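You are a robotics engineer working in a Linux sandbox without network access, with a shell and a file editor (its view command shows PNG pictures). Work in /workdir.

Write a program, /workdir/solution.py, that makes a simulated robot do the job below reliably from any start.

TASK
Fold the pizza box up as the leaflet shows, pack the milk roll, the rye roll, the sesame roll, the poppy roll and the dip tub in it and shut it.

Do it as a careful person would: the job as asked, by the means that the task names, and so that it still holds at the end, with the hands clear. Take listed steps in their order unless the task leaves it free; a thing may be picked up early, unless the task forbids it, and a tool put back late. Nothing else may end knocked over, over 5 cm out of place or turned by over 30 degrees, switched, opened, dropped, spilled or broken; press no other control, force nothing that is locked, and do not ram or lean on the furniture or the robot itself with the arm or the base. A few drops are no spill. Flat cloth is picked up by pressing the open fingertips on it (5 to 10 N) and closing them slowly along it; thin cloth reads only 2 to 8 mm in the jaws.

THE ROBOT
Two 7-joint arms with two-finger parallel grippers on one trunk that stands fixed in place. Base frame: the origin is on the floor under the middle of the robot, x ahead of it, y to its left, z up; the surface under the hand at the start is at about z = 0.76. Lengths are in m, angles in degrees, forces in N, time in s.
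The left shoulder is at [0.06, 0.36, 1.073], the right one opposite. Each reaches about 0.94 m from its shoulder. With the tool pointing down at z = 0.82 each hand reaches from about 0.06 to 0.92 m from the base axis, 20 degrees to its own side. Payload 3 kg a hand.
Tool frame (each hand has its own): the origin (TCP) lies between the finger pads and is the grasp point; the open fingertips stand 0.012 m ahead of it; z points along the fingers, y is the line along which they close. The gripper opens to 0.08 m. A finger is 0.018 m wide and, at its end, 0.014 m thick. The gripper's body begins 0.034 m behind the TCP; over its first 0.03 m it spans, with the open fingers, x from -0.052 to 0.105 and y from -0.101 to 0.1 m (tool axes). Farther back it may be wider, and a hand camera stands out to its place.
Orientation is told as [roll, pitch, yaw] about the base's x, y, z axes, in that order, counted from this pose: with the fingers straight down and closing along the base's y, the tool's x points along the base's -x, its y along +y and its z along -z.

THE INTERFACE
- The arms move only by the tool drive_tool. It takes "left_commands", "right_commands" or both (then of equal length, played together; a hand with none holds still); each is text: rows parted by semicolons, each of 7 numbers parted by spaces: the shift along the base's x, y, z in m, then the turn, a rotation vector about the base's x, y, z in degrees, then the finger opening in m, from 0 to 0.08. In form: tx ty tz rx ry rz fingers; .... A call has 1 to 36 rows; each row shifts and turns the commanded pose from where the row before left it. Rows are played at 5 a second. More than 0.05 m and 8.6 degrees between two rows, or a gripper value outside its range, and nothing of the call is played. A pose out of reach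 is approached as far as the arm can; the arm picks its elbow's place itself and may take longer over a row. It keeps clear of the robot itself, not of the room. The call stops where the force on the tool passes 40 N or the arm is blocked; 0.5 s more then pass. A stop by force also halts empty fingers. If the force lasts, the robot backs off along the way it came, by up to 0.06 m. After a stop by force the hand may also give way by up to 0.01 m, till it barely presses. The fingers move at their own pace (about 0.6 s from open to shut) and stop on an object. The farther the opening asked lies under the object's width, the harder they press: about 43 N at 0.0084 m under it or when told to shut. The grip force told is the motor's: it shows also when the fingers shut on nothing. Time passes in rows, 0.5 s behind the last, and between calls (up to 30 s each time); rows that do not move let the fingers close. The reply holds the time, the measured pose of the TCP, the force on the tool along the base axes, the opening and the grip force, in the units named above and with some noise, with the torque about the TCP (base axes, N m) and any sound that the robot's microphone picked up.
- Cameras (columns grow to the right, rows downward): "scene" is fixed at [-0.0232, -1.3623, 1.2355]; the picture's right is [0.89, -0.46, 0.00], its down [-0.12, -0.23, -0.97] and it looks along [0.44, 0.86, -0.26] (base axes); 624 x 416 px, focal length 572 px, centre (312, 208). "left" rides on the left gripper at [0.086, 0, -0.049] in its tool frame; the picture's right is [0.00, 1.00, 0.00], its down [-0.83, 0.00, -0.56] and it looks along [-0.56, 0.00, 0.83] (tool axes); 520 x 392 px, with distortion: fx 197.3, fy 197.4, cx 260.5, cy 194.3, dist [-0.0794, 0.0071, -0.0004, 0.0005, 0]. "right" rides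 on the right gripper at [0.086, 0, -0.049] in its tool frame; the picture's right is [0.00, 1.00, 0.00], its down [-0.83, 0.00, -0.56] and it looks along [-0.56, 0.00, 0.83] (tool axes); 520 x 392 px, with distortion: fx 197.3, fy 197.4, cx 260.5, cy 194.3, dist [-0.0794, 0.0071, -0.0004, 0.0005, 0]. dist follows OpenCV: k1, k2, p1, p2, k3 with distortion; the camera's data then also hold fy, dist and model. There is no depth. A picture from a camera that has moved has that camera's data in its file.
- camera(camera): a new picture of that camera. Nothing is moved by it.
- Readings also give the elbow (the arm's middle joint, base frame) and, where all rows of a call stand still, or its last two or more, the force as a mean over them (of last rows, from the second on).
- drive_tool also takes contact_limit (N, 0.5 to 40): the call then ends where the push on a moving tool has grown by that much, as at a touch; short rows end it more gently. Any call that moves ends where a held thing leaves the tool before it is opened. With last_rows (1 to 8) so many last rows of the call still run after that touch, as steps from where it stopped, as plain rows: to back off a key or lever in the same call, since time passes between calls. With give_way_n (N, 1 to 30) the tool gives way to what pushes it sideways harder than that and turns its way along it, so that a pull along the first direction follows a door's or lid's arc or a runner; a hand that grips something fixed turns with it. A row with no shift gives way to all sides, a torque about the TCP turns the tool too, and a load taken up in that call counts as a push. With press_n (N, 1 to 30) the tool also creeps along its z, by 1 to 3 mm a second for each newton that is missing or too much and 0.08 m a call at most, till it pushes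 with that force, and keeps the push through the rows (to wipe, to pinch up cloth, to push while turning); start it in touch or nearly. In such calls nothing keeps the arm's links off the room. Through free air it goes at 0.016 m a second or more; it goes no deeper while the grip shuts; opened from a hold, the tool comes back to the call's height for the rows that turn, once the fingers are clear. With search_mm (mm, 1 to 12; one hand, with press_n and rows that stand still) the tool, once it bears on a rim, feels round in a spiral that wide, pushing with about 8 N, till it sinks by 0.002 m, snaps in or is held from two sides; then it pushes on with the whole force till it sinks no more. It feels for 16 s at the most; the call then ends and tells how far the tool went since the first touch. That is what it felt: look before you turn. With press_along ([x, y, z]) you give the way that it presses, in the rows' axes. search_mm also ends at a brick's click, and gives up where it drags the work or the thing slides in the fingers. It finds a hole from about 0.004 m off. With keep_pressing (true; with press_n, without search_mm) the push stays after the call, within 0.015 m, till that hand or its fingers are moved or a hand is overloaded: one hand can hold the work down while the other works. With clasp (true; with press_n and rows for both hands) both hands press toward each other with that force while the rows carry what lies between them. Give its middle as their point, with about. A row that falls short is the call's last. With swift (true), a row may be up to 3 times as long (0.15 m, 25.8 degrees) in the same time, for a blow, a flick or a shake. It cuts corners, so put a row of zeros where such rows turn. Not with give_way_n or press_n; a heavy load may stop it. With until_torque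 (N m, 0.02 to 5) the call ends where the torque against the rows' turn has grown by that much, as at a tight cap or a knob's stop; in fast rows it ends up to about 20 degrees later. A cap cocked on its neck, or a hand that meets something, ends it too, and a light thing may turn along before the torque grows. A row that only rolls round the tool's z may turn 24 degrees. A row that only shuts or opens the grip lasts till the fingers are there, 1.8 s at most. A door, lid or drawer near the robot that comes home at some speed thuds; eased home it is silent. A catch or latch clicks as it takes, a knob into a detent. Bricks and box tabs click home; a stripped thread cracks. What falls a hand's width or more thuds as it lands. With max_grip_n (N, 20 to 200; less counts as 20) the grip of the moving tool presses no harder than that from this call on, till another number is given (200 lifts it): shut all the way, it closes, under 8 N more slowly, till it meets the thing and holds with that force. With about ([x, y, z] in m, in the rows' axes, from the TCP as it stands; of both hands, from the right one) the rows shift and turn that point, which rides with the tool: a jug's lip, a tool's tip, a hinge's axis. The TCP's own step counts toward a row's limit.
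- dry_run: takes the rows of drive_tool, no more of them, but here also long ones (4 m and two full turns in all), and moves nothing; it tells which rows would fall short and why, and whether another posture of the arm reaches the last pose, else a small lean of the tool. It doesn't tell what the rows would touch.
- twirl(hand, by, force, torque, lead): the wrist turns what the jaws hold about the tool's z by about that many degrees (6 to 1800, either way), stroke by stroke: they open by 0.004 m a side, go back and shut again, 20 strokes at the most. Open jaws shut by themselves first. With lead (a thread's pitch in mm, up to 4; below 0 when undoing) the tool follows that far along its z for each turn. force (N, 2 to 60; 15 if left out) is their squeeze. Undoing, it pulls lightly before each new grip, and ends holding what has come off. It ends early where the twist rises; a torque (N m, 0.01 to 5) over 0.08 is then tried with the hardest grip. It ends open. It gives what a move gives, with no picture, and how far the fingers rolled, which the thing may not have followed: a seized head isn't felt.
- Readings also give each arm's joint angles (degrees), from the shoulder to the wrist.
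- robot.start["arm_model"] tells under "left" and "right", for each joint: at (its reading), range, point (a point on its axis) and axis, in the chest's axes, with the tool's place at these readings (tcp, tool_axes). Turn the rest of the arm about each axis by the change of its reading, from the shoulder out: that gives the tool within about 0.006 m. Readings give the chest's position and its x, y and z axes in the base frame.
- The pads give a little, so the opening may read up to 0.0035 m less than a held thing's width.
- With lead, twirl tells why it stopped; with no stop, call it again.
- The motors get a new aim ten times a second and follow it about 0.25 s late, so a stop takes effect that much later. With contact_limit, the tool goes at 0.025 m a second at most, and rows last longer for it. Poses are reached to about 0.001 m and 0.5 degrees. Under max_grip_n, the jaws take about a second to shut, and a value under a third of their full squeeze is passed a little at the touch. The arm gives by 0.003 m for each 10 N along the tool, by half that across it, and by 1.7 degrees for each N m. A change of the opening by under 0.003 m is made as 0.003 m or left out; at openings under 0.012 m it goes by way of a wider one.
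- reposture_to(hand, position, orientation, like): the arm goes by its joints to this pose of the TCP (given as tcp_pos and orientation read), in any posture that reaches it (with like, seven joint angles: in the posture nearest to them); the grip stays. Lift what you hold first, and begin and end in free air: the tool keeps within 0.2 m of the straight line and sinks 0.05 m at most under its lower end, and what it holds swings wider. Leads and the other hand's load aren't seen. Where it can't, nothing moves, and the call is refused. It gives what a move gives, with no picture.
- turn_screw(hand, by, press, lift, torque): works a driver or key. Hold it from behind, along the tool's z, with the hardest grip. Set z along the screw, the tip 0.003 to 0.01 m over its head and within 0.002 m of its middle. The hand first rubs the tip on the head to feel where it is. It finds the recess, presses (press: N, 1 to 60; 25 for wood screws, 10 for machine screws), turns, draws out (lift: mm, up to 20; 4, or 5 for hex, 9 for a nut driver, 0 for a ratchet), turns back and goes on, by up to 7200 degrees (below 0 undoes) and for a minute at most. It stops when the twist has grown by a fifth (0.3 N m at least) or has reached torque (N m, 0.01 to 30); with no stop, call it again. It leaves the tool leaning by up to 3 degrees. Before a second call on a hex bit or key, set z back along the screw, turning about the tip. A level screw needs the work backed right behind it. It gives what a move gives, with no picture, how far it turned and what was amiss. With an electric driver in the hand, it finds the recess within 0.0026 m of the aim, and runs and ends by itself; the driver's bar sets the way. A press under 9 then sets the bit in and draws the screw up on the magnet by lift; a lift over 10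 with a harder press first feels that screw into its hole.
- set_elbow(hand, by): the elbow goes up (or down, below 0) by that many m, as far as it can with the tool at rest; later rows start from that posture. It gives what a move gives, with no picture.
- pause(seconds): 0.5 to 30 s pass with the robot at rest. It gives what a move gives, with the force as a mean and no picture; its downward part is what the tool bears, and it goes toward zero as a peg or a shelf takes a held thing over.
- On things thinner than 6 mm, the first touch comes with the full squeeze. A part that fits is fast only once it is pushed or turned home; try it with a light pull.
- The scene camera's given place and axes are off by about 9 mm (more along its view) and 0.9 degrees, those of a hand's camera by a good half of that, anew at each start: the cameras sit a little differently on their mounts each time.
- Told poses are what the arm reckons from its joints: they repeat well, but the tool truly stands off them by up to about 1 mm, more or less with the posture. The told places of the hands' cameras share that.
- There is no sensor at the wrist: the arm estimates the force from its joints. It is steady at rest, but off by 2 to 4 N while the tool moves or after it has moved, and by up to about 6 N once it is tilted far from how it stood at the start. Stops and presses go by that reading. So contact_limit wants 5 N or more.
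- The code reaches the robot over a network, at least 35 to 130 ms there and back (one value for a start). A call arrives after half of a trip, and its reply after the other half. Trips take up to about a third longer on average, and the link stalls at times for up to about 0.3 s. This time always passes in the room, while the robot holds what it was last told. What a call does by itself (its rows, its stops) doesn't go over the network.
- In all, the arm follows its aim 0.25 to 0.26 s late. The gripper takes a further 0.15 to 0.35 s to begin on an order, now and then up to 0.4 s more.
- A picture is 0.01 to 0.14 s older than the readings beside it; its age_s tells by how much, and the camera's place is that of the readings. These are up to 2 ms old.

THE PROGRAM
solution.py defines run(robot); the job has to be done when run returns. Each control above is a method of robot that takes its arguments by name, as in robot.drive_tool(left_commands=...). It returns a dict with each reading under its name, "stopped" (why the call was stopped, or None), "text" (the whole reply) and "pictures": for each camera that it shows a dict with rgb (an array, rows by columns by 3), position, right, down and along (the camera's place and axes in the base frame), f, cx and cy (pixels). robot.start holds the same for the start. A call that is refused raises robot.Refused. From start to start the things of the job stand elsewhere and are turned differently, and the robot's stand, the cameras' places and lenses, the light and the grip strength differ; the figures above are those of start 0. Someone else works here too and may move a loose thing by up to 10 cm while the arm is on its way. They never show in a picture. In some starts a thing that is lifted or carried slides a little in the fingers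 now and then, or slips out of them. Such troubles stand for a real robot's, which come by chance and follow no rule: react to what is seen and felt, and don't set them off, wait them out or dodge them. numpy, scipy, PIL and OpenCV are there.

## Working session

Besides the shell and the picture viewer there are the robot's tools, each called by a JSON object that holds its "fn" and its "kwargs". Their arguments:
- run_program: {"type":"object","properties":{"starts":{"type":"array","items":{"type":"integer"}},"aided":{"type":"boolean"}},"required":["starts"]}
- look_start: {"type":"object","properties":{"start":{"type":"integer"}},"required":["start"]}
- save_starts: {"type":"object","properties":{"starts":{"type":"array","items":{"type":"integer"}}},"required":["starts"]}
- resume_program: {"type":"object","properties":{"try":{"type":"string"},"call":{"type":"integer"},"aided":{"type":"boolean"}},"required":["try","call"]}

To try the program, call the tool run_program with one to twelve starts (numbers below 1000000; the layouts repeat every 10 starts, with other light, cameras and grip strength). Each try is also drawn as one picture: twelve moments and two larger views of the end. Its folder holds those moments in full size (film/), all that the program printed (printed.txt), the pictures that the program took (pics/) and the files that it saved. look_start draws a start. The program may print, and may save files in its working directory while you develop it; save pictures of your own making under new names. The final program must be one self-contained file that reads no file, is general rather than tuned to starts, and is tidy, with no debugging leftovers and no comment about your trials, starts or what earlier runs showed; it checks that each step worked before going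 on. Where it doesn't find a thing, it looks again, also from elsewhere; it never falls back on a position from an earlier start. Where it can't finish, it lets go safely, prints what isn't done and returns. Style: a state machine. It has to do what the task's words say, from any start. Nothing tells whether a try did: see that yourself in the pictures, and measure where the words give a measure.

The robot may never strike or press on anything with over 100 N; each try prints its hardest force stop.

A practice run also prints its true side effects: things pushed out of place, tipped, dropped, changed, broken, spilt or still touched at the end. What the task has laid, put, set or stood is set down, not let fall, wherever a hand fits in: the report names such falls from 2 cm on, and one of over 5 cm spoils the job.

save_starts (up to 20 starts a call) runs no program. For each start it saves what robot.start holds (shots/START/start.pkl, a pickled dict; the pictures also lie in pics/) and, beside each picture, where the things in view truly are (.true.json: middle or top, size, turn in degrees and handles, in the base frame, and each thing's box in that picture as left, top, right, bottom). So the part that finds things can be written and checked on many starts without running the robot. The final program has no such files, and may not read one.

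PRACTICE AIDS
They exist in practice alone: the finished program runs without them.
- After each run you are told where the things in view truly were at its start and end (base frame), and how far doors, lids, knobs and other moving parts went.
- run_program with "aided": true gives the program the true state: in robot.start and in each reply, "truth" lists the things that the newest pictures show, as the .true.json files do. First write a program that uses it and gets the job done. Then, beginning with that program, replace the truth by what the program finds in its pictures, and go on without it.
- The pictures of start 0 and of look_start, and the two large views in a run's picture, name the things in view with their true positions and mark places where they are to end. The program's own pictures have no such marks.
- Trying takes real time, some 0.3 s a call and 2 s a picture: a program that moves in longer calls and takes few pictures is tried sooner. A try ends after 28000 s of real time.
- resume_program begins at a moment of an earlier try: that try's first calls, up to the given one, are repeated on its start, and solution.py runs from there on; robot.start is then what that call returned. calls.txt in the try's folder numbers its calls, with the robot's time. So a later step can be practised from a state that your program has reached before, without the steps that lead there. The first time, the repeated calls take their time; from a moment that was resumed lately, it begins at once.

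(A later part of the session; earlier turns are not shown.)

```bash
cd /workdir && cat fin/d_arms.py && sed -n 1,260p fin/e_job.py
```

```text
# ---------------------------------------------------------------- moving

class Stopped(Failed):
    """A move was cut short."""


class OutOfReach(Stopped):
    """A hand came as near to its aim as the arm allows."""


class Arms:
    """Both arms, driven through absolute poses. `aim` follows the robot's commanded poses."""

    def __init__(self, robot):
        self.robot, self.reply = robot, robot.start
        self.clicks = self.slips = 0
        self.aim = {hand: BASE.pose((0, 0, 0), 0, width=0.08) for hand in HANDS}
        self.holds, self.grips = set(), set()
        self.height_error = dict.fromkeys(HANDS, 0.0)
        self.sync(*HANDS)

    def read(self, hand, name):
        return np.array(self.reply[f'{hand}_{name}'])

    def measured(self, hand):
        axes = Rotation.from_euler('xyz', self.read(hand, 'orientation'), degrees=True).as_matrix() @ TOOL_DOWN
        told = Pose.from_axes(self.read(hand, 'tcp_pos'), axes, self.aim[hand].yaw, self.aim[hand].width)
        return told.raised(-self.height_error[hand])

    def sync(self, *hands):
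        self.aim.update({hand: self.measured(hand) for hand in hands})

    def move(self, waypoints, step=0.04, swing=8.0):
        """Plays straight legs through the waypoints, each a dict of poses by hand."""
        hands = [hand for hand in HANDS if any(hand in waypoint for waypoint in waypoints)]
        path, here = [], self.aim
        for waypoint in waypoints:
            there = {**here, **{hand: pose.within_reach(hand) for hand, pose in waypoint.items()}}
            rows = max(here[hand].rows_to(there[hand], step, swing) for hand in hands)
            path += [{hand: here[hand].toward(there[hand], (i + 1) / rows) for hand in hands} for i in range(rows)]
            here = there
        for first in range(0, len(path), 36):
            played = self.play(hands, path[first:first + 36])
            if self.reply['stopped']:
                return self.move(path[min(first + played, len(path) - 1):], step, swing)

    def play(self, hands, path):
        """One call. It may end early where a pinched thing leaves the fingers; any other stop raises."""
        commands = {}
        for hand in hands:
            poses = [self.aim[hand]] + [row[hand] for row in path]
            rows = [(*(b.p - a.p), *Rotation.from_matrix(b.axes @ a.axes.T).as_rotvec(degrees=True), b.width)
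                    for a, b in zip(poses, poses[1:])]
            commands[hand + '_commands'] = '; '.join(' '.join(f'{value:.5f}' for value in row) for row in rows)
        self.reply = self.robot.drive_tool(**commands)
        self.clicks += 'click' in self.reply['text']
        stop = self.reply['stopped'] or ('out of reach' if 'out of reach' in self.reply['text'] else '')
        row = re.search(r'row (\d+)', stop)
        played = min(int(row[1]), len(path)) if row else len(path)
        self.aim.update(path[played - 1])
        if 'left the tool' in stop:
            self.slips += 1
            self.sync(*hands)
        elif stop:
            self.sync(*(HANDS if 'passed its limit' in stop else hands))
            raise Stopped(stop.split(';')[0]) if self.reply['stopped'] else OutOfReach(stop)
        return played

    def go(self, hand, *poses, **pace):
        self.move([{hand: pose} for pose in poses], **pace)

    def wait(self, hand, width):
        """Stands still while the fingers go to this opening."""
        self.go(hand, *[self.aim[hand].opened(width)] * 4)

    def squeeze(self, hand):
        """The force between the fingers at rest, as a mean: single readings are noisy."""
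        self.robot.pause(seconds=0.5)
        return np.mean([self.robot.pause(seconds=0.5)[hand + '_finger_force'] for _ in range(4)])

    def above(self, hand, height):
        return self.aim[hand].raised(max(0.0, TABLE_Z + height - self.aim[hand].p[2]))

    def over(self, hand, pose, height=0.12):
        """Rises to a height, crosses over, lets the lagging arm catch up and comes straight down to the pose."""
        self.release(hand)
        top = pose.raised(max(0.0, TABLE_Z + height - pose.p[2]))
        self.go(hand, self.above(hand, height), top, top, top, pose)

    def repose(self, hand, pose, like=None):
        """Goes by the joints, to the posture nearest to `like` or else to the plain one with the elbow up."""
        pose = pose.within_reach(hand)
        if like is None:
            side, (x, y) = 1 if hand == LEFT else -1, pose.p[:2] - SHOULDERS[hand]
            bearing = -side * np.degrees(np.arctan2(y, x))
            like = (bearing - 15, 20, 15, 130, 0, 40, bearing + side * pose.yaw)
        orientation = Rotation.from_matrix(pose.axes @ TOOL_DOWN).as_euler('xyz', degrees=True)
        self.reply = self.robot.reposture_to(hand=hand, position=pose.raised(self.height_error[hand]).p.tolist(),
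                                             orientation=orientation.tolist(), like=[float(angle) for angle in like])
        self.aim[hand] = pose.opened(self.aim[hand].width)
        self.sync(hand)
        if self.reply['stopped']:
            raise Stopped(self.reply['stopped'].split(';')[0])

    def touch(self, hand, pose):
        """Sets the fingertips down lightly at a pose, and learns by how much the arm misjudges its height."""
        self.over(hand, pose.raised(0.012))
        for depth in (0.002, 0.004, 0.006, 0.008):
            self.go(hand, pose.raised(-depth), step=0.002)
            held_up = self.measured(hand).p[2] - self.aim[hand].p[2]
            if held_up > 0.0013:
                self.height_error[hand] += held_up - depth
                self.aim[hand] = self.aim[hand].raised(depth - held_up)
                return self.go(hand, pose.raised(0.012), step=0.01)
        raise Failed(f'the {hand} hand does not feel the card')

    def press(self, hand, force, way=(0, 0, -1), limit=0.012):
        """Creeps on till the hand pushes with about this force; the push stays."""
        for _ in range(8):
            missing = force + self.read(hand, 'contact_force') @ way
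            if missing < 2 or limit <= 0:
                break
            depth = min(missing / 3500, 0.005)
            self.go(hand, self.aim[hand].moved(depth * np.asarray(way)), step=0.003)
            limit -= depth

    def hold(self, hand, pose):
        """Pins the card to the table with the open fingertips."""
        self.over(hand, pose.opened(0.08).raised(0.012))
        self.holds.add(hand)
        self.go(hand, pose.opened(0.08).raised(-0.003), step=0.002)
        self.press(hand, 24)

    def release(self, hand):
        if hand in self.holds:
            self.holds.remove(hand)
            self.go(hand, self.aim[hand].raised(0.028), step=0.01)

    def pinch(self, hand, pose=None):
        """Shuts the fingers on card, here or on the way to a pose."""
        self.go(hand, *[(pose or self.aim[hand]).opened(0.0)] * 4)
        self.grips.add(hand)
        self.check_grip(hand)

    def check_grip(self, hand):
        if not 0.0015 < self.read(hand, 'gripper_width') < 0.008:
            raise Failed(f'the {hand} hand does not hold the card')

    def let_go(self, hand, width, back):
        """Opens the fingers and draws them back along themselves."""
        self.grips.discard(hand)
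        pose = self.aim[hand].opened(width)
        self.go(hand, pose, pose, pose, pose.moved(-back * pose.axes[:, 2]))

    def withdraw(self, keep=()):
        """Frees the hands from whatever they were at, a pinning hand last. The hands in `keep` do not open."""
        for hand in sorted(HANDS, key=self.holds.__contains__):
            self.holds.discard(hand)
            if self.aim[hand].p[2] < TABLE_Z + 0.19:
                width = self.aim[hand].width
                with suppress(OutOfReach):
                    self.let_go(hand, width if hand in keep else max(width, 0.068), 0.07)
                with suppress(OutOfReach):
                    self.go(hand, self.above(hand, 0.13))


# ---------------------------------------------------------------- the job

SIDE_OF = {LEFT: NEAR, RIGHT: FAR}

# The flat blank: its centre of gravity and radius of gyration, and how far its middle stays from the table's edge.
GRAVITY_Y, GYRATION, ON_TABLE = -0.075, 0.17, 0.047
# How far from its shoulder the right hand can push the blank, and how far from the left one the box may stand to be packed.
PUSH_REACH, PACK_REACH = 0.82, 0.733
# How far the blank's middle stays from the goods, so that the hand at its front wall does not come down on them.
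FRONT_ROOM = 0.3
# Where along a wing it is worked on.
WING_AT = 0.14
# Finger openings: astride the lid's hinge, round a good on the table, and round one in the box.
ASTRIDE, JAWS, JAWS_IN_BOX = 0.05, 0.068, 0.058
# Half the width of a roll or the tub.
GOOD_RADIUS = 0.026
# The openings tried on a good: the steps are fine, for the jaws may overshoot and dent a roll that is already squeezed.
GRIPS = np.arange(0.0505, 0.042, -0.0016)
# How high the fingertips stand over what a good lies on: below a roll's widest part.
GRIP_HEIGHT = 0.0075
# How far the table is free beyond its edge: the leaflet stands behind the goods.
GOODS_DEPTH = 0.332
# The squeeze (N) from which the fingers count as holding a good, and as holding the tub firmly enough to turn it.
FELT, FIRM = 0.65, 2.0
# How far the hand can lean over the board, camera up, and at what yaw.
MOST_LEAN, LEAN_YAW = 68, 68
# The angles at which the back wall and a wing rest after a first creasing, and that of the lid while its flap is pushed in.
LID_REST, WING_REST, AJAR = 23.5, 44, 68
# The goods' places in the box (x, y, the hand's yaw): a pinwheel that leaves room for the fingers, the wings and the flap.
SPOTS = ((-0.054, -0.031, 0), (0.028, -0.057, 90), (0.054, 0.027, 0), (-0.029, 0.052, 90), (0, -0.002, -20))

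# Arm postures (joint angles).
ELBOWS_OUT = {LEFT: (-19, 33, 66, 121, -40, 51, -20), RIGHT: (-107, 45, 98, 149, -57, 56, -55)}
UNDER_RIM = (50, 10, -10, 145, -85, 35, -90)
LEANING_OUT = (-35, 55, 45, 95, -45, 85, 35)
AT_FLAT_WING = (22, 5, 20, 145, 120, 47, -65)
AT_WING = {LEFT: (20, -10, 20, 145, 60, 47, -40), RIGHT: (-20, 15, -20, 148, 60, 98, -32)}

# After trouble a state is tried again, or else the state named here; each at most so often.
AFTER_TROUBLE = {'start_far_side': 'place_blank', 'lock_tabs': 'inner_wall', 'flap': 'turn_back', 'wings': 'turn_back',
                 'square_wings': 'turn_back', 'grasp': 'find_good', 'tuck_flap': 'raise_lid', 'press_lid': 'raise_lid'}
MOST_TRIES = {'place_blank': 12, 'lock_tabs': 6, 'turn_back': 8, 'find_good': 8, 'grasp': 12, 'stow': 6,
              'find_tub': 10, 'turn_tub': 7, 'tuck_flap': 6}


class Job:
    """The state machine: each state does one step, checks it and returns the next state."""

    def __init__(self, robot):
        self.robot, self.arms = robot, Arms(robot)
        self.mounts = {hand: np.zeros(6) for hand in HANDS}
        self.box, self.bends, self.creases = None, {}, []
        self.edge, self.goods_y, self.board = 0.0, None, None
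        self.goods, self.packed = {}, []
        self.good, self.in_hand, self.set_at, self.tub_goal = None, False, np.zeros(3), None
        self.locked = self.folded = False

    def work(self, state):
        tries, troubled = Counter(), False
        while state:
            name = state.__name__
            tries[name, self.good] += 1
            if tries[name, self.good] > MOST_TRIES.get(name, 4):
                return self.give_up()
            try:
                if troubled:
                    self.recover()
                state, troubled = state(), False
            except (Failed, self.robot.Refused) as trouble:
                print(f'{name}: {trouble}')
                state, troubled = getattr(self, AFTER_TROUBLE.get(name, name)), True

    def recover(self):
        """Frees both hands and looks how things stand."""
        self.arms.withdraw(keep=[LEFT] if self.in_hand else [])
        if self.edge:
            self.look(*([RIGHT] if self.in_hand or not self.mounts[LEFT].any() else HANDS))

    def give_up(self):
        try:
            if self.in_hand:
                self.set_down(self.goods[self.good])
            self.arms.withdraw()
        except (Failed, self.robot.Refused) as trouble:
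            print(f'letting go: {trouble}')
        undone = [] if self.folded else ['folding the box']
        undone += [f'packing the {name}' for name in GOODS if name not in self.packed]
        print('Not done:', ', '.join(undone + ['shutting the box']))

    # ------------------------------------------------------------ looking

    def view(self, hand):
        picture = self.robot.camera(camera=hand)['pictures'][hand]
        return View(hand, picture, robot_spheres(self.arms.reply), self.mounts[hand], self.edge)

    def view_from(self, hand, pose):
        with suppress(OutOfReach):
            self.arms.go(hand, pose, pose)
        return self.view(hand)

    def calibrate(self, hand, views):
        """Fits a camera's mount to the flat blank."""
        self.box = fit_box(views, self.box, self.bends, calibrate=[hand])[0]
        if not agrees(views, self.box, self.bends, 0.65):
            self.mounts[hand][:] = 0
            raise Failed('the views of the blank do not agree')

    def locate(self, views):
        """Measures the box's place and the creases in work; searches farther if it is not where it was left."""
        box, bends = measure_box(views, self.box, self.bends, self.creases)
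        if not agrees(views, box, bends, 0.7):
            found = fit_box(views, search_box(views, self.box, self.bends, 0.12, 24), self.bends)[0]
            box, bends = measure_box(views, found, self.bends, self.creases)
            if not agrees(views, box, bends, 0.6):
                raise Failed('the box does not look as it should')
        self.box, self.bends = box, bends

    def look(self, *hands):
        """These hands rise on both sides of the box and look at it."""
        focus, height = (-0.1, 0.2) if self.locked else (-0.01, 0.15)
        arms, (x, y, _) = self.arms, self.box.world((0, focus, 0))
        posts = {hand: BASE.pose((x, y - 0.15 * side, height), 90 * side, width=0.08) for hand, side in SIDE_OF.items()}
        for hand in hands:
            arms.release(hand)
        with suppress(OutOfReach):
            arms.move([{hand: arms.above(hand, height - 0.02) for hand in hands}, {hand: posts[hand] for hand in hands}])
        for hand in hands:
            with suppress(self.robot.Refused):
                arms.repose(hand, posts[hand], ELBOWS_OUT[hand])
        views = [self.view(hand) for hand in hands]
        self.locate(views)
        return views

    def bend(self, name):
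        return self.bends.get(name, 0.0)

    def expect(self, name, least, most=180):
        if not least <= self.bend(name) <= most:
            raise Failed(f'{name} stands at {self.bend(name):.0f} degrees')

    # ------------------------------------------------------------ the flat blank

    def survey(self):
        """Finds the blank and the table's edge, and calibrates the right camera on the blank."""
        arms = self.arms
        arms.go(LEFT, BASE.pose((0.46, 0.2, 0.34), 0, width=0.08))
        for y in (-0.22, -0.42, 0.0):
            views = [self.view_from(RIGHT, BASE.pose((0.5, y, 0.3), 0, width=0.08))]
            self.mounts[RIGHT][:] = 0
            self.box = fit_box(views, search_box(views, Frame(0.6, y, 0), {}, 0.3, 90), {}, calibrate=[RIGHT])[0]
            if agreement(views, self.box, {})[0] > 130:
                break
        else:
            raise Failed('the blank is not seen')
        for yaw, x, y in ((0, 0, -0.22), (0, 0, 0.04), (90, -0.03, -0.15), (180, -0.03, -0.22), (180, -0.03, 0.04)):
            views.append(self.view_from(RIGHT, self.box.pose((x, y, 0.18), yaw - self.box.angle, width=0.08)))
            if yaw == 90:
                arms.repose(RIGHT, arms.aim[RIGHT], ELBOWS_OUT[RIGHT])
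        self.calibrate(RIGHT, views)
        self.edge = find_table_edge(views, self.box)
        return self.survey_goods if self.edge else self.survey_table

    def survey_table(self):
        """Looks for the table's edge once more, from higher up and nearer to it."""
        posts = [BASE.pose((self.box.x - 0.08, self.box.y + y, 0.26), 180, width=0.08) for y in (0.0, -0.15)]
        self.edge = find_table_edge([self.view_from(RIGHT, post) for post in posts], self.box)
        if not self.edge:
            raise Failed("the table's edge is not seen")
        return self.survey_goods

    def survey_goods(self):
        """Finds out how near the goods lie, for the box has to stay clear of them."""
        for y, height in ((0.33, 0.25), (0.25, 0.2), (0.42, 0.2)):
            self.sight(BASE.pose((self.edge + 0.16, self.box.y + y, height), 0, width=0.08), 0.3)
            if len(self.goods) == len(GOODS):
                break
        if len(self.goods) < len(GOODS) - 1:
            raise Failed('the rolls and the tub are not seen')
        self.goods_y = min(good.y for good in self.goods.values())
        self.board = np.mean([(good.x, good.y) for name, good in self.goods.items() if name != TUB], 0)
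        self.arms.go(LEFT, BASE.pose((0.46, 0.2, 0.34), 0, width=0.08))
        return self.place_blank

    def place_blank(self):
        """Pushes the blank by its edges: till a corner is in reach, then square, then part way over the table's edge."""
        arms, box = self.arms, self.box
        way = box.x - self.edge - ON_TABLE
        if self.bend(('side', FAR)) >= 15:
            return self.near_side
        arms.touch(RIGHT, box.pose((0.05, GRAVITY_Y, CARD), 180, width=0.08))
        if way < 0.004 and abs(box.angle) < 2.5:
            return self.start_far_side

        def squaring(side):
            """The corner on this side whose push squares the blank, and the places that it goes through."""
            x, y = (0.143, 0.115) if side * box.angle < 0 else (0.133, -0.265)
            pivot = (0, GRAVITY_Y - GYRATION ** 2 / (y - GRAVITY_Y), 0)
            return side, (x, y), 0.0, [box.turned(angle, pivot) for angle in np.linspace(0, -box.angle, 8)]

        def sliding(goal):
            return FAR, (HALF_X + WALL, GRAVITY_Y), 0.08, [box, goal]

        side, (x, y), width, places = squaring(FAR)
        too_far = np.linalg.norm(box.world((x, y, 0))[:2] - SHOULDERS[RIGHT]) - PUSH_REACH
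        if abs(box.angle) < 2 + 30 * way:
            side, (x, y), width, places = sliding(Frame(box.x - way, box.y - way * sin(box.angle / 2), 0))
        elif places[-1].x < self.edge + 0.6 * ON_TABLE:
            side, (x, y), width, places = squaring(NEAR)
        elif too_far > 0:
            side, (x, y), width, places = sliding(Frame(*box.world((-1.2 * too_far - 0.01, 0, 0))[:2], box.angle))

        def at(place, gap=0.0, height=0.0005):
            return place.pose((side * (x + gap), y, height), 180 if width else 160, lean_x=-22 if side == FAR else 4,
                              width=width, on=side * vec(-0.009, 0.0 if width else 0.014, 0))

        arms.over(RIGHT, at(box, 0.012, 0.012))
        arms.go(RIGHT, at(box, 0.012), step=0.003)
        arms.go(RIGHT, *[at(place) for place in places], at(places[-1], 0.008, 0.005), step=0.006)
        self.box = places[-1]
        arms.go(RIGHT, at(self.box, 0.008, 0.05))
        self.locate([self.view_from(RIGHT, self.box.pose((0.05, GRAVITY_Y, 0.18), 180, width=0.08))])
        return self.place_blank

    def start_far_side(self):
        """Pins the far side and tilts the rest of the blank up, so that the far side stands off the table."""
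        arms, name = self.arms, ('side', FAR)
        if not self.mounts[LEFT].any():
            views = self.look(RIGHT)
            views += [self.view_from(LEFT, self.box.pose((x, y, 0.18), yaw, width=0.08))
                      for yaw, x, y in ((0, 0.02, 0.1), (-90, 0, 0.1), (-180, 0.03, 0.1))]
            self.calibrate(LEFT, views)
            arms.touch(LEFT, self.box.pose((0.03, 0.1, CARD), -180, width=0.08))
        box, self.creases = self.box, [name, 'back wall']

        def under(angle, gap=0.0):
            along, down = vec(-cos(angle), 0, sin(angle)), vec(-sin(angle), 0, -cos(angle))
            rim = vec(HALF_X - gap, 0.075, CARD / 2) + (2 * HALF_X + WALL) * along + CARD / 2 * down
            lean = np.interp(angle, (0, 30), (35, 25))
            return box.pose(rim, -180 - lean / 4, lean_x=-lean, lean_y=15, on=(0.009, 0, -0.017))

        arms.over(LEFT, box.pose((-0.18, 0.08, 0.04), -180))
        arms.go(LEFT, under(0, 0.025))
        arms.hold(RIGHT, box.pose((HALF_X + 0.028, -0.035, CARD), 180, lean_x=8))
        arms.go(LEFT, under(0, 0.004), step=0.01)
        arms.go(LEFT, *[under(angle) for angle in (*np.linspace(0, 62, 16), *np.linspace(62, 30, 6))])
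        arms.release(RIGHT)
        arms.go(RIGHT, arms.aim[RIGHT].moved(box.way(0.02, 0, 0.05)))
        arms.go(LEFT, *[under(angle) for angle in np.linspace(30, 0, 12)], under(0, 0.025),
                box.pose((-0.18, 0.08, 0.04), -180))
        self.box, self.bends[name] = Frame(*box.world((0.024, 0, 0))[:2], box.angle - 2.5), 24
        self.look(*HANDS)
        self.expect(name, 15)
        return self.near_side

    # ------------------------------------------------------------ sides and ears

    def fold_side(self, side):
        """Pushes a side far over, so that it springs back to upright."""
```

```bash
cd /workdir && sed -n 260,490p fin/e_job.py && cat fin/h_shut.py
```

```text
        """Pushes a side far over, so that it springs back to upright."""
        arms, box, name = self.arms, self.box, ('side', side)
        hand, start = LEFT if side == NEAR else RIGHT, min(self.bend(name), 80)

        def at(angle):
            panel = fold({name: angle})[name]
            lean = np.interp(angle, (90, 140), (-35, -25)) if side == NEAR else 20
            if side == FAR and angle < 90:
                tips = np.maximum(panel.at(WALL, 0.06) - vec(0, 0, 0.013), (-1, -1, 0.005))
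                return against(box, panel, tips, 180, lean, way=(1, 0, 0))
            return against(box, panel, panel.at(np.interp(angle, (90, 140), (0.04, 0.047)), 0.06), side * 180, lean)

        arms.over(hand, box.pose((side * 0.18, -side * 0.07, 0.06), side * 180))
        arms.go(hand, at(start).moved(box.way(side * 0.02, 0, 0.005)))
        arms.go(hand, at(start).moved(box.way(side * 0.01, 0, 0)), step=0.01)
        arms.go(hand, *[at(angle) for angle in np.linspace(start, 146, 26)])
        arms.press(hand, 29, box.way(-side * sin(20), 0, -cos(20)), limit=0.03)
        arms.go(hand, *[at(angle) for angle in np.linspace(146, 68, 10)])
        self.bends.update({name: 88, ('ear', side, FRONT): -28, ('ear', side, BACK): -28})

    def near_side(self):
        self.creases = SIDES + ['back wall']
        self.arms.hold(RIGHT, self.box.pose((0.005, -0.1, CARD), 180))
        self.fold_side(NEAR)
        self.arms.over(LEFT, self.box.pose((-0.1, 0.17, 0.13), -180))
        self.look(*HANDS)
        self.expect(('side', NEAR), 80)
        return self.far_side

    def far_side(self):
        self.arms.hold(LEFT, self.box.pose((-0.005, 0.1, CARD), 0))
        self.fold_side(FAR)
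        self.creases, self.bends['back wall'] = SIDES, 0.0
        self.look(RIGHT)
        self.expect(('side', FAR), 80)
        return self.back_ears

    def shift_blank(self, x):
        """Slides the blank by its far side to this x, and as near to the left arm as the goods allow."""
        arms, goal = self.arms, Frame(x, min(-0.15, self.goods_y - FRONT_ROOM), 0)
        if np.linalg.norm(goal.origin - self.box.origin) < 0.005 and abs(self.box.angle) < 1.5:
            return
        self.stand_aside(LEFT)
        grips = [place.pose((HALF_X, -0.03, 0.022), 90) for place in (self.box, goal)]
        arms.over(RIGHT, grips[0].opened(0.03))
        arms.wait(RIGHT, 0.0)
        arms.go(RIGHT, grips[0].raised(0.0005), grips[1].raised(0.0005), grips[1], step=0.015, swing=2)
        arms.wait(RIGHT, 0.03)
        self.box = goal
        self.look(*HANDS)

    def fold_ear(self, side, end):
        """Squeezes an ear onto its side like pliers, so that it springs back to square.

        The fingers begin low and rise, which lifts the ear over the edge of the flat panel beside it."""
        arms, box, hand = self.arms, self.box, LEFT if end == FRONT else RIGHT
        corner = vec(side * (HALF_X + 0.035 * cos(self.bends['side', side])), end * 0.093, 0)

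        def at(angle, gap=0.0):
            reach, half = np.interp(angle, (0, 120), (0.038, 0.045)), angle / 2
            depth, height = reach * sin(half) - CARD / 2 * cos(half) - 0.009 - gap, np.interp(angle, (-8, 24), (0.013, 0.023))
            return box.pose(corner - vec(side * depth * cos(half), end * depth * sin(half), -height),
                            -end * (90 + side * (90 - half)), width=min(0.08, 2 * reach * cos(half) + CARD * sin(half)))

        start = np.clip(self.bends['ear', side, end] - 4, -30, 70)
        arms.over(hand, at(start, 0.016).opened(0.08))
        arms.go(hand, at(start, 0.008), *[at(angle) for angle in np.linspace(start, 160, 26)], *[at(160)] * 3)
        arms.wait(hand, 0.08)
        arms.go(hand, *[at(angle, 0.004).opened(0.08) for angle in np.linspace(160, 75, 8)])
        self.bends['ear', side, end] = 87

    def fold_ears(self, end):
        names = [name for name in EARS if name[2] == end and self.bends[name] < 73]
        self.creases = SIDES + names
        for name in names:
            self.fold_ear(*name[1:])
        self.look(LEFT if end == FRONT else RIGHT)
        for name in names:
            self.expect(name, 73)
        self.creases = SIDES

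    def back_ears(self):
        """The lid is pressed flat first, or an ear would catch on its edge."""
        self.shift_blank(max(self.box.x, 0.53))
        if self.bend(('side', NEAR)) < 78:
            return self.near_side
        self.arms.hold(LEFT, self.box.pose((-0.005, 0.1, CARD), 0))
        self.arms.hold(RIGHT, self.box.pose((0, -0.18, CARD), 90))
        self.fold_ears(BACK)
        return self.front_ears

    def front_ears(self):
        self.shift_blank(self.edge + ON_TABLE)
        self.arms.hold(RIGHT, self.box.pose((0, -0.16, CARD), 90))
        self.fold_ears(FRONT)
        return self.square_sides

    def square_sides(self):
        """Nudges both sides upright, so that the ears lie where the inner wall will close over them."""
        arms, box = self.arms, self.box
        if RIGHT not in arms.holds:
            arms.hold(RIGHT, box.pose((0, -0.16, CARD), 90))
        for side in (NEAR, FAR):
            outside, inside, clear = (box.pose((side * (HALF_X + CARD / 2 + 0.009 + gap), 0.06, 0.04), -180)
                                      for gap in (0.016, -0.003, 0.006))
            arms.over(LEFT, outside)
            arms.go(LEFT, inside, clear, step=0.004)
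            self.bends['side', side] = 90
        self.look(*HANDS)
        for name in SIDES:
            self.expect(name, 84, 96)
        return self.front_wall

    # ------------------------------------------------------------ the front wall

    def front_wall(self):
        """Lifts the front wall by the overhanging edge of the inner wall."""
        self.creases = ['front wall']
        if self.bend('front wall') >= 20:
            return self.inner_wall
        self.shift_blank(self.edge + ON_TABLE)
        arms, box = self.arms, self.box

        def at(angle, gap=0.0):
            panel = fold({'front wall': angle, 'wall top': 0.06 * angle, 'inner wall': 0.05 * angle})['inner wall']
            return against(box, panel, panel.at(0.02, -0.075), -180, lean_x=-38, gap=gap)

        outside = at(0, 0.005).moved(box.way(-0.025, 0, 0))
        arms.repose(LEFT, outside.raised(0.16), UNDER_RIM)
        arms.go(LEFT, outside)
        arms.hold(RIGHT, box.pose((0, -0.122, CARD), 180))
        arms.go(LEFT, at(0, 0.003), step=0.01)
        arms.go(LEFT, *[at(angle) for angle in (*np.linspace(0, 90, 20), *np.linspace(90, 28, 10))])
        arms.go(LEFT, at(28).moved(box.way(-0.04, 0, 0)))
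        arms.go(LEFT, arms.above(LEFT, 0.19))
        self.bends['front wall'] = 36
        arms.repose(LEFT, box.pose((0, 0.2, 0.18), -90), ELBOWS_OUT[LEFT])
        arms.wait(LEFT, 0.08)
        self.locate([self.view(LEFT)])
        self.expect('front wall', 20)
        return self.inner_wall

    def inner_wall(self):
        """Raises the front wall, rolls its top over the ears and pinches the inner wall down.

        If the top is curled from an earlier attempt, the fingers take another way, so as not to catch it edge on."""
        arms, box, width, start = self.arms, self.box, 0.04, self.bends['front wall']
        curled, sprung = self.bend('wall top') + self.bend('inner wall'), start < 75
        self.creases = ['front wall', 'wall top', 'inner wall']
        if RIGHT not in arms.holds:
            arms.hold(RIGHT, box.pose((0, -0.122, CARD), 180))

        def inner(wall, curl):
            return fold({'front wall': wall, 'wall top': 0.52 * curl, 'inner wall': 0.48 * curl})['inner wall']

        def behind(wall, curl, gap=0.0):
            panel, lean = inner(wall, curl), np.interp(wall + curl, (60, 120), (22, 0))
            corner = panel.at(0.0525) - vec(0, 0, np.interp(wall, (30, 90), (0.016, 0.009)))
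            tips = corner - BASE.pose(corner, -180, lean_y=lean).axes[:, 1] * (width / 2 + 0.014)
            return against(box, panel, tips, -180, lean_y=lean, gap=gap, width=width, fingers=(1,), way=(0, 1, 0))

        def upon(wall, curl, u, back):
            return box.pose(inner(wall, curl).at(u, 0, -CARD / 2), -180, width=width, on=(0, width / 2 + back, 0))

        def round_curl(wall, lean, opening, gap=0.0):
            """One finger under the front wall, the other over the curled inner wall."""
            tip = fold({'front wall': wall})['front wall'].at(0.04, 0, -CARD / 2) + vec(0, gap, 0)
            return box.pose(tip, -180, lean_y=lean, width=opening, on=(0, -opening / 2, 0))

        def jaws(opening, height, y=None):
            return box.pose((0, y or 0.099 - opening / 2, height), -180, width=opening)

        if sprung and curled < 15:
            arms.over(LEFT, behind(start, 0, 0.015), 0.16)
            arms.go(LEFT, *[behind(wall, 0.12 * (wall - start)) for wall in np.linspace(start, 90, 14)])
            arms.go(LEFT, behind(90, 14), behind(90, 22), *[upon(90, curl, 0.044, 0.014) for curl in np.linspace(30, 60, 6)],
                    *[upon(wall, curl, 0.044, 0.014) for wall, curl in np.linspace((90, 60), (88, 90), 6)],
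                    *[upon(88, curl, 0.03, 0) for curl in np.linspace(90, 112, 5)])
        elif sprung and curled < 75:
            legs = [*np.linspace((start, curled), (68, 104), 16), *np.linspace((68, 104), (88, 104), 10)]
            arms.over(LEFT, upon(start, curled, 0.036, 0.036), 0.16)
            arms.go(LEFT, *[upon(*leg, 0.036, 0.014) for leg in legs])
        else:
            arms.over(LEFT, round_curl(start, 40, 0.08, 0.015), 0.16)
            arms.go(LEFT, *[round_curl(wall, 40, 0.08) for wall in np.linspace(start, 86, 12)], *[round_curl(86, 40, 0.055)] * 4,
                    *[round_curl(86, *leg) for leg in np.linspace((40, 0.055), (0, width), 11)])
        arms.go(LEFT, upon(88, 112, 0.03, 0).raised(-0.022), *[jaws(0.033, 0.0285)] * 2, jaws(0.033, 0.016), step=0.003)
        # The pinch jolts the box, so the pinning hand eases off first.
        arms.go(RIGHT, arms.aim[RIGHT].raised(0.004))
        arms.go(LEFT, *[jaws(0.026, 0.016)] * 2, *[jaws(0.02, 0.016)] * 2,
                *[jaws(0, 0.016, y) for y in (0.09, 0.092, 0.093, 0.093)])
        return self.lock_tabs

    def lock_tabs(self):
        """Rocks the pinched wall and presses its top with the palm, till the tabs click into their slots."""
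        arms, box = self.arms, self.box

        def rocked(lean, width=0.0):
            return box.pose((0, 0.093, 0.036), -180, lean_y=lean, width=width, on=(0, 0, -0.02))

        arms.wait(LEFT, 0.0)
        if not 0.005 < arms.read(LEFT, 'gripper_width') < 0.028:
            raise Failed('the fingers do not hold the doubled wall')
        if not arms.clicks:
            arms.go(LEFT, rocked(10), rocked(10), swing=3)
        for lean in (5, 2, 0, -3, -6):
            if not arms.clicks:
                arms.go(LEFT, rocked(lean), swing=0.7)
        arms.go(LEFT, *[rocked(0, 0.016)] * 3)
        arms.go(LEFT, rocked(0, 0.016).raised(-0.005), step=0.003)
        arms.press(LEFT, 25)
        arms.go(LEFT, rocked(0, 0.016))
        if not arms.clicks:
            return self.lock_tabs
        self.bends.update({'front wall': 90, 'wall top': 88, 'inner wall': 92})
        self.creases = []
        views = self.look(*HANDS)
        if not agrees(views, self.box, self.bends, 0.3, ['front wall', 'wall top']):
            self.creases = ['front wall', 'wall top', 'inner wall']
            self.locate(views)
            if self.bend('front wall') < 75:
                arms.clicks = 0
            raise Failed('the front wall has sprung open')
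        self.locked = True
        return self.back_wall

    # ------------------------------------------------------------ shutting

    def at_front(self, y, z, width=0.0, lean=35):
        """The left fingers, slanting down onto a point before the box."""
        return self.box.pose((0, y, z), -90, lean_y=lean, width=width, on=(-0.009, 0, 0))

    def astride(self, angle, gap=0.0):
        """The right hand with one finger on the lid and the other behind the back wall."""
        y = -0.0985 - gap + ASTRIDE * cos(40)
        z = WALL + 0.0006 + (CARD / 2 + (y + HALF_Y) * cos(angle)) / sin(angle)
        return self.box.pose((0, y, z), 0, lean_y=-40, width=ASTRIDE, on=(0, ASTRIDE / 2, 0))

    def raise_lid(self):
        """The right hand pushes the back wall upright and the lid over, while the left one keeps the box from sliding."""
        arms = self.arms
        self.creases = ['back wall', 'lid']
        self.look(*HANDS)
        box, start, sprung = self.box, self.bend('back wall'), self.bend('lid')

        def push(back, angle, u, lean=45, yaw=90):
            lid = fold({'back wall': back, 'lid': angle})['lid']
            tips = lid.at(u) - BASE.pose(lid.origin, yaw, lean_y=-lean).axes[:, 1] * (ASTRIDE / 2 + 0.007)
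            return against(box, lid, tips, yaw, lean_y=-lean, width=ASTRIDE)

        if sprung < 25:
            path = [push(back, 0, 0.172) for back in np.linspace(start, 88, 14)] + [push(88, 0, u) for u in np.linspace(0.16, 0.06, 8)]
            legs, end = np.linspace((0, 0.058, 45), (46, 0.058, 40), 12), 50
        else:
            path = [push(back, sprung, 0.012) for back in np.linspace(start, 90, 14)]
            legs, end = np.linspace((sprung, 0.012, 45), (54, 0.056, 30), 12), 63
        path += [push(90.5, *leg) for leg in legs] + [push(90.5, *legs[-1], yaw) for yaw in np.linspace(90, 0, 13)]
        behind = path[0].moved(box.way(0, -0.06, -0.01))
        arms.repose(RIGHT, box.pose((0, box.local(behind.p)[1], 0.22), 90))
        arms.move([{LEFT: self.at_front(0.13, 0.14, 0.07), RIGHT: behind.moved(box.way(0, -0.01, 0.06))},
                   {LEFT: self.at_front(0.11, 0.048, 0.07), RIGHT: behind}])
        arms.move([{LEFT: self.at_front(0.098, 0.048, 0.07), RIGHT: behind.toward(path[0], 0.8)}], step=0.01)
        arms.go(RIGHT, *path, self.astride(end, 0.006))
        arms.go(LEFT, self.at_front(0.15, 0.06, 0.07))
        self.bends.update({'back wall': 90, 'lid': end})
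        return self.tuck_flap

    def tuck_flap(self):
        """The left fingers' side pushes the flap's edge in; the right hand lowers the lid till the edge slips behind the wall."""
        arms = self.arms
        _, y, z = fold({**self.bends, 'lid': AJAR})['flap'].at(0.0455)
        arms.go(LEFT, self.at_front(0.16, 0.14, lean=0))
        arms.go(RIGHT, self.astride(AJAR), step=0.002)
        arms.go(LEFT, self.at_front(y + 0.02, z - 0.01, lean=0))
        arms.go(LEFT, self.at_front(y + 0.0065, z - 0.014, lean=0), self.at_front(0.0835, 0.0595, lean=0), step=0.005)
        arms.go(RIGHT, self.astride(88), step=0.001)
        # A short slide along the edge frees it, should it stick to the fingers.
        arms.go(LEFT, arms.aim[LEFT].moved(self.box.way(0.008, 0, 0)), step=0.002)
        arms.go(LEFT, self.at_front(0.096, 0.062, lean=0), self.at_front(0.096, 0.1, lean=0), step=0.01)
        self.bends.update({'lid': 86, 'flap': 40})
        view = self.view_from(LEFT, self.box.pose((0, 0.03, 0.14), -90))
        before_wall = self.box.world([(x, 0.116, 0.06) for x in np.linspace(-0.05, 0.05, 11)])
        flap_is_outside = np.median(tints(view.sample(view.rgb, view.project(before_wall)[None]))[..., 0]) > 0.3
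        return self.tuck_flap if flap_is_outside else self.press_lid

    def press_lid(self):
        """Presses the lid down flush, takes both hands away and looks whether it stays shut."""
        arms = self.arms

        def on_top(height):
            return self.box.pose((0, 0.06, height), -90, lean_y=10)

        arms.go(LEFT, on_top(0.115))
        arms.go(LEFT, on_top(0.056), on_top(0.056), step=0.005)
        arms.go(LEFT, on_top(0.1), step=0.01)
        arms.go(RIGHT, arms.aim[RIGHT].moved(self.box.way(0, -0.03, 0.04)))
        self.bends.update({'back wall': 88, 'lid': 92, 'flap': 88})
        self.look(*HANDS)
        if self.bend('back wall') + self.bend('lid') < 174:
            self.bends['flap'] = 35
            raise Failed('the lid stands open')
        return None


def run(robot):
    job = Job(robot)
    job.work(job.survey)
```

```bash
cd /workdir && cat dev/harness.py && cat tmp/x70.py && ls runs | tail -20 && ls runs/152_start3053 2>/dev/null | head -50
```

```text
# ================================================================ development harness
import pickle, base64, time, traceback
TRUE_NAMES = {'right side': ('side', NEAR), 'left side': ('side', FAR), 'right lid wing': ('wing', NEAR), 'left lid wing': ('wing', FAR), 'lid flap': 'flap',
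              'right front ear': ('ear', NEAR, FRONT), 'right back ear': ('ear', NEAR, BACK), 'left front ear': ('ear', FAR, FRONT), 'left back ear': ('ear', FAR, BACK)}
PIV = {'right side': (-.0915, 0), 'left side': (.0915, 0), 'front wall': (0, .0965), 'back wall': (0, -.0965)}
def short(k):
    return ''.join(w[0] for w in k.split()) if isinstance(k, str) and ' ' in k else k if isinstance(k, str) else k[0][0] + 'nf'[k[1] > 0] + ('BF'[k[2] > 0] if len(k) > 2 else '')
def true_box(T):
    T = {k.replace('pizza box ', ''): t for k, t in T.items()}
    bends = {TRUE_NAMES.get(k, k): t['now'] for k, t in T.items() if 'now' in t}
    t = T.get('pizza box')
    if not t: return None, bends
    th = wrap(t['yaw'] - 180)
    A = np.array([(0, 0)] + [PIV[k] for k in PIV if k in T], float); B = np.array([t['centre'][:2]] + [T[k]['pivot'][:2] for k in PIV if k in T]); a, c = A - A.mean(0), B - B.mean(0)
    if len(A) > 2: th = 0.4 * th + 0.6 * np.degrees(np.arctan2((a[:, 0] * c[:, 1] - a[:, 1] * c[:, 0]).sum(), (a * c).sum()))
    return Frame(*(B.mean(0) - turn((0, 0, 1), th)[:2, :2] @ A.mean(0)), th), bends
class Spy:
    def __init__(s, robot): s.r, s.T, s.n, s.start, s.Refused = robot, {}, CALL0, robot.start, robot.Refused; s.felt = []; s.hand = LEFT
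    def __getattr__(s, name):
        def call(**kw):
            try: r = getattr(s.r, name)(**kw); s.n += 1
            except s.Refused as e: print('   ! refused', s.n, s.job.state, name, kw.get('hand'), str(e)[:100], [s.job.arms.reply[h + '_joint angles'] for h in HANDS]); raise
            if name == 'camera': s.T.update({t['name']: t for t in r.get('truth', [])})
            else: s.T = {}
            if name == 'pause': s.felt.append('%.1f/%.1f' % (r[s.hand + '_gripper_width'] * 1000, r[s.hand + '_finger_force']))
            if r.get('stopped'): print('   -' if 'left the tool' in r['stopped'] and s.job.state in ('grasp', 'exp', 'inner_wall', 'square_wings') else '   !', s.n, s.job.state, r['stopped'][:90])
            for l in r['text'].split('\n'):
                if 'out of reach' in l: print('   !', s.n, l[:200])
                if l.startswith('heard') and 'click' not in l: print('   ~', s.n, l[:80])
            return r
        return call
_squeeze = Arms.squeeze
def squeeze(self, hand):
    self.robot.felt = []; self.robot.hand = hand; r = _squeeze(self, hand)
    print('   feel %.1f %.1f/%.1f' % (self.aim[hand].width * 1000, self.read(hand, 'gripper_width') * 1000, self.read(hand, 'finger_force')), *self.robot.felt, '= %.2f' % r); return r
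Arms.squeeze = squeeze
_touch = Arms.touch
def touch(self, hand, pose):
    _touch(self, hand, pose); print('   touch', self.robot.n, hand, '%.1f' % (1000 * self.height_error[hand]))
Arms.touch = touch
_fit_tub = fit_tub
def fit_tub(views, near):
    lid, way = _fit_tub(views, near); t = JOB[0].robot.T.get(TUB)
    print('   ! tub', JOB[0].robot.n, 'at', np.round(lid - 0.0115 * way, 3), 'tilt %.0f heading %.0f' % (np.degrees(np.arccos(way[2])), np.degrees(np.arctan2(way[1], way[0]))), t and 'err %s tilt %.0f' % (np.round(1000 * (lid - 0.0115 * way - t['centre'])), t['tilt']))
    return lid, way
JOB = []
class Dev(Job):
    def tub_grasp(self, lid, way):
        pose, tilt = Job.tub_grasp(self, lid, way); print('   ! tub grasp yaw %.0f lean %.0f tilt %.0f clear %.1f skew %.2f' % (pose.yaw, np.degrees(np.arccos(pose.lean[2, 2])), tilt, 1000 * self.clearance(pose), way @ pose.axes[:, 1])); return pose, tilt
    def view(self, hand):
        v = Job.view(self, hand)
        if SAVE and hand == LEFT and self.state in ('survey_goods', 'find_good', 'grasp', 'stow', 'tuck_flap', 'find_tub', 'exp'):
            pickle.dump({'view': (v.hand, v.picture, v.spheres, v.mount.copy()), 'true': {k: t for k, t in self.robot.T.items() if k in GOODS}, 'box': self.box and vars(self.box), 'edge': self.edge, 'state': self.state, 'good': self.good, 'packed': list(self.packed), 'hand': (self.arms.aim[LEFT].p, self.arms.aim[LEFT].yaw)}, open('goods%03d.pkl' % self.robot.n, 'wb'))
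        return v
    def calibrate(self, hand, views): self.logged(lambda: Job.calibrate(self, hand, views), views, [], True)
    def locate(self, views): self.logged(lambda: Job.locate(self, views), views, self.creases)
    def logged(self, call, views, creases, calibrate=False):
        before = (self.box, dict(self.bends)); error = None
        try: call()
        except Failed as e: error = e
        F, bends = true_box(self.robot.T); ag = '%d/%d' % agreement(views, self.box, self.bends)
        if SAVE: pickle.dump({'views': [(v.hand, v.picture, v.spheres, v.mount.copy()) for v in views], 'before': (vars(before[0]), before[1]), 'creases': list(creases), 'true': F and vars(F), 'bends': bends, 'state': self.state}, open('look%03d.pkl' % self.robot.n, 'wb'))
        if F:
            e = F.local(self.box.origin) * 1000
            print('   look %d (%.3f %.3f %.1f) err %.1f %.1f %.1f %s |' % (self.robot.n, F.x, F.y, F.angle, e[0], e[1], self.box.angle - F.angle, ag), ' '.join('%s %.0f/%s' % (short(k), self.bends.get(k, 0), '%.0f' % bends[k] if k in bends else '?') for k in creases))
            if CHEAT == 1 and not calibrate: self.box = F; self.bends.update(bends); error = None
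        else: print('   look %d (%.3f %.3f %.1f) %s |' % (self.robot.n, self.box.x, self.box.y, self.box.angle, ag), ' '.join('%s %.0f' % (short(k), self.bends.get(k, 0)) for k in creases))
        if error: raise error
    def sight(self, pose, reach):
        old = dict(self.goods); R = Job.sight(self, pose, reach); found = self.goods[self.good] if R else None
        if self.state == 'stow':
            if R: print('   ! stayed behind', self.robot.n, self.good)
            return R
        t = self.robot.T.get(self.good); true = t and Good(*t['centre'][:2], t['yaw'], round(t['foot_top_z'][0] - TABLE_Z, 4))
        if true and self.good in old and self.state == 'grasp' and np.linalg.norm(true.origin - old[self.good].origin) > 0.02: print('   moved', self.good, np.round((true.origin - old[self.good].origin)[:2] * 1000), true.floor, 'hand z', round(self.arms.aim[LEFT].p[2] - 0.772, 3))
        if true: print('   see', self.robot.n, self.good, found and '%s yaw %.0f floor %.3f/%.3f' % (np.round((found.origin - true.origin)[:2] * 1000), wrap(4 * (found.angle - true.angle)) / 4, found.floor, true.floor), 'lies %s tilt %.0f' % (np.round((self.box.local(true.origin)[:2] - SPOTS[GOODS.index(self.good)][:2]) * 1000), t['tilt']) if abs(self.box.local(true.origin)[1]) < .09 else '')
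        else: print('   see', self.robot.n, self.good, bool(found), len(self.goods))
        return R
    def peek(self, tag, cameras=('scene', LEFT)):
        if not VERBOSE: return
        if self.state == 'stow':
            self.view(LEFT); t = self.robot.T.get(self.good); a = self.arms.aim[LEFT]
            return print('   peek', self.robot.n, tag, t and np.round(a.axes.T @ (t['centre'] - a.p) * 1000), t and t['tilt'], self.arms.read(LEFT, 'gripper_width'), self.arms.read(LEFT, 'finger_force'))
        for c in cameras: self.robot.camera(camera=c)
        F, b = true_box(self.robot.T); print('   peek', self.robot.n, tag, F and np.round(self.box.local(F.origin)[:2] * 1000), F and round(F.angle - self.box.angle, 1), ' '.join('%s %.0f' % (short(k), b[k]) for k in (['back wall', 'lid', 'flap'] + WINGS if self.locked else self.creases) if k in b), np.round(self.arms.read(LEFT, 'contact_force')), np.round(self.arms.read(RIGHT, 'contact_force')), [float(self.arms.read(h, 'finger_force')) for h in HANDS])
    def step(self, state):
        self.state = state.__name__
        pickle.dump({'state': self.state, 'job': {k: v for k, v in vars(self).items() if k not in ('robot', 'arms', 'box', 'goods', 'tub_goal')}, 'goods': {k: (g.x, g.y, g.angle, g.floor) for k, g in self.goods.items()}, 'grips': self.arms.grips, 'box': self.box and (self.box.x, self.box.y, self.box.angle),
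                     'aim': {h: (p.p, p.lean, p.yaw, p.width) for h, p in self.arms.aim.items()}, 'holds': self.arms.holds, 'reply': {k: v for k, v in self.arms.reply.items() if k not in ('pictures', 'truth')}}, open('state%03d.pkl' % self.robot.n, 'wb'))
        print('@%d %s' % (self.robot.n, self.state))
        if self.state == STOP: return None
        try: return state(self)
        except Failed as e:
            if RETRY: raise
            print('   FAILED', e); return None
STATES = 'survey survey_table survey_goods place_blank start_far_side near_side far_side back_ears front_ears square_sides front_wall inner_wall lock_tabs back_wall flap wings square_wings turn_back find_good grasp stow find_tub turn_tub raise_lid tuck_flap press_lid'.split()
def _wrap(name):
    def state(self): return self.step(getattr(Job, name))
    state.__name__ = name; setattr(Dev, name, state)
for _name in STATES: _wrap(_name)
import builtins
LOG = []
def print(*a):
    LOG.append(' '.join(map(str, a))); open('log.txt', 'a').write(LOG[-1] + '\n')
    if RESUME or any(k in LOG[-1] for k in ('FAILED', 'EXPECT', '   !', '   ~', 'moved', 'not done')) or LOG[-1][0] not in ' @': builtins.print(LOG[-1])
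def run(robot):
    spy = Spy(robot)
    if RESUME:
        S = pickle.loads(base64.b64decode(RESUME)); spy.start = S['reply']; job = Dev(spy); vars(job).update(S['job']); job.box = S['box'] and Frame(*S['box'])
        job.arms.aim = {h: Pose(*p) for h, p in S['aim'].items()}; job.arms.holds = S['holds']; job.arms.grips = S.get('grips', set()); job.goods = {k: Good(*g) for k, g in S.get('goods', {}).items()}; state = getattr(job, S['state'])
    else: job = Dev(spy); state = job.survey
    spy.job = job; JOB.append(job)
    if TRACE:
        play = job.arms.play
        def traced(hands, path):
            done = 0
            if len(path) < 12: return play(hands, path)
            for i in range(0, len(path), TRACE):
                done += play(hands, path[i:i + TRACE])
                if job.arms.reply['stopped']: break
                job.peek('%s %d/%d w %.4f %.4f' % (''.join(h[0] for h in hands), done, len(path), *[job.arms.read(h, 'gripper_width') for h in HANDS]), ('scene', hands[0]))
            return done
        job.arms.play = traced
    if 'exp' in globals(): job.state = 'exp'; return exp(job)
    job.work(state)


def exp(job):
    """Packs all; then takes the tub out again and again, lets it fall near the wall or over the rolls, and has the program recover."""
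    arms = job.arms
    if not RESUME: job.work(job.survey)
    else: job.work(getattr(job, pickle.loads(base64.b64decode(RESUME))['state']))
    rng = np.random.default_rng(int(1e4 * job.box.x) + int(1e4 * job.edge))
    def report(tag):
        job.state = 'exp'; job.view_from(LEFT, job.box.pose((0, 0.03, 0.15), -90, width=JAWS)); t = job.robot.T.get(TUB)
        print('   ! ' + tag, job.robot.n, TUB in job.packed, t and '%s tilt %.0f' % (np.round(1000 * job.box.local(t['centre'])), t['tilt'])); return t
    for kind in ('wall', 'tumble', 'wall', 'tumble', 'inside'):
        t = report('result')
        if TUB not in job.packed or not t or t['tilt'] > 8 or np.linalg.norm(job.box.local(t['centre'])[:2]) > 0.008: return
        job.packed.remove(TUB); job.good = TUB; job.goods[TUB] = Good(*t['centre'][:2], 0, CARD)
        def at(p, w, lean=0, yaw=-20): return Frame(*p[:2], yaw).pose((0, 0, p[2]), 0, lean_x=lean, width=w)
        arms.over(LEFT, at((*t['centre'][:2], 0.05), JAWS_IN_BOX)); arms.go(LEFT, at((*t['centre'][:2], CARD + GRIP_HEIGHT), JAWS_IN_BOX), step=0.012)
        job.take(FELT); w = arms.aim[LEFT].width; arms.go(LEFT, arms.above(LEFT, 0.09), step=0.015)
        if kind == 'wall': p, lean = (*job.box.world((rng.uniform(-0.03, 0.08), 0.093 + rng.uniform(0.006, 0.02), 0))[:2], 0.08), 0
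        if kind == 'tumble': p, lean = (job.board[0] + rng.uniform(-0.02, 0.08), job.board[1] + rng.uniform(-0.03, 0.05), 0.09), -rng.uniform(35, 45) if rng.random() < 0.4 else rng.uniform(75, 110)
        if kind == 'inside': p, lean = (*job.box.world((rng.uniform(0, 0.05), rng.uniform(0.02, 0.085), 0))[:2], 0.08), 0
        yaw = rng.uniform(40, 75) if lean > 0 else -20
        if lean > 80: p = (*p[:2], 0.14)
        arms.go(LEFT, at((*p[:2], max(p[2], 0.1)), w, 0, yaw), at(p, w, lean, yaw), step=0.025)
        arms.wait(LEFT, 0.075); arms.wait(LEFT, 0.075); arms.go(LEFT, at((*p[:2], 0.15), 0.075, lean, yaw), at((*p[:2], 0.15), JAWS, 0, yaw))
        job.in_hand, job.set_at = False, np.zeros(3); report('fell ' + kind)
        job.work(job.grasp)
    report('result')
150_start6009
150_start6014
150_start6019
151_start7019
151_start7120
151_start7231
151_start7342
151_start7453
151_start7564
151_start7675
151_start7786
151_start7897
151_start7908
152_start3015
152_start3053
152_start3090
152_start6009
152_start7342
152_start7564
152_start7908
calls.txt
film
film.png
goods016.pkl
goods293.pkl
goods296.pkl
goods321.pkl
goods326.pkl
goods329.pkl
goods332.pkl
goods349.pkl
goods354.pkl
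goods357.pkl
goods360.pkl
goods362.pkl
goods365.pkl
goods368.pkl
goods393.pkl
goods398.pkl
goods401.pkl
goods404.pkl
goods429.pkl
goods434.pkl
goods437.pkl
goods440.pkl
goods450.pkl
goods455.pkl
goods457.pkl
goods472.pkl
goods474.pkl
goods477.pkl
goods479.pkl
goods481.pkl
goods483.pkl
goods485.pkl
goods487.pkl
goods489.pkl
goods491.pkl
goods493.pkl
goods495.pkl
goods515.pkl
goods517.pkl
goods519.pkl
goods521.pkl
goods523.pkl
goods526.pkl
goods536.pkl
goods541.pkl
goods543.pkl
goods558.pkl
```

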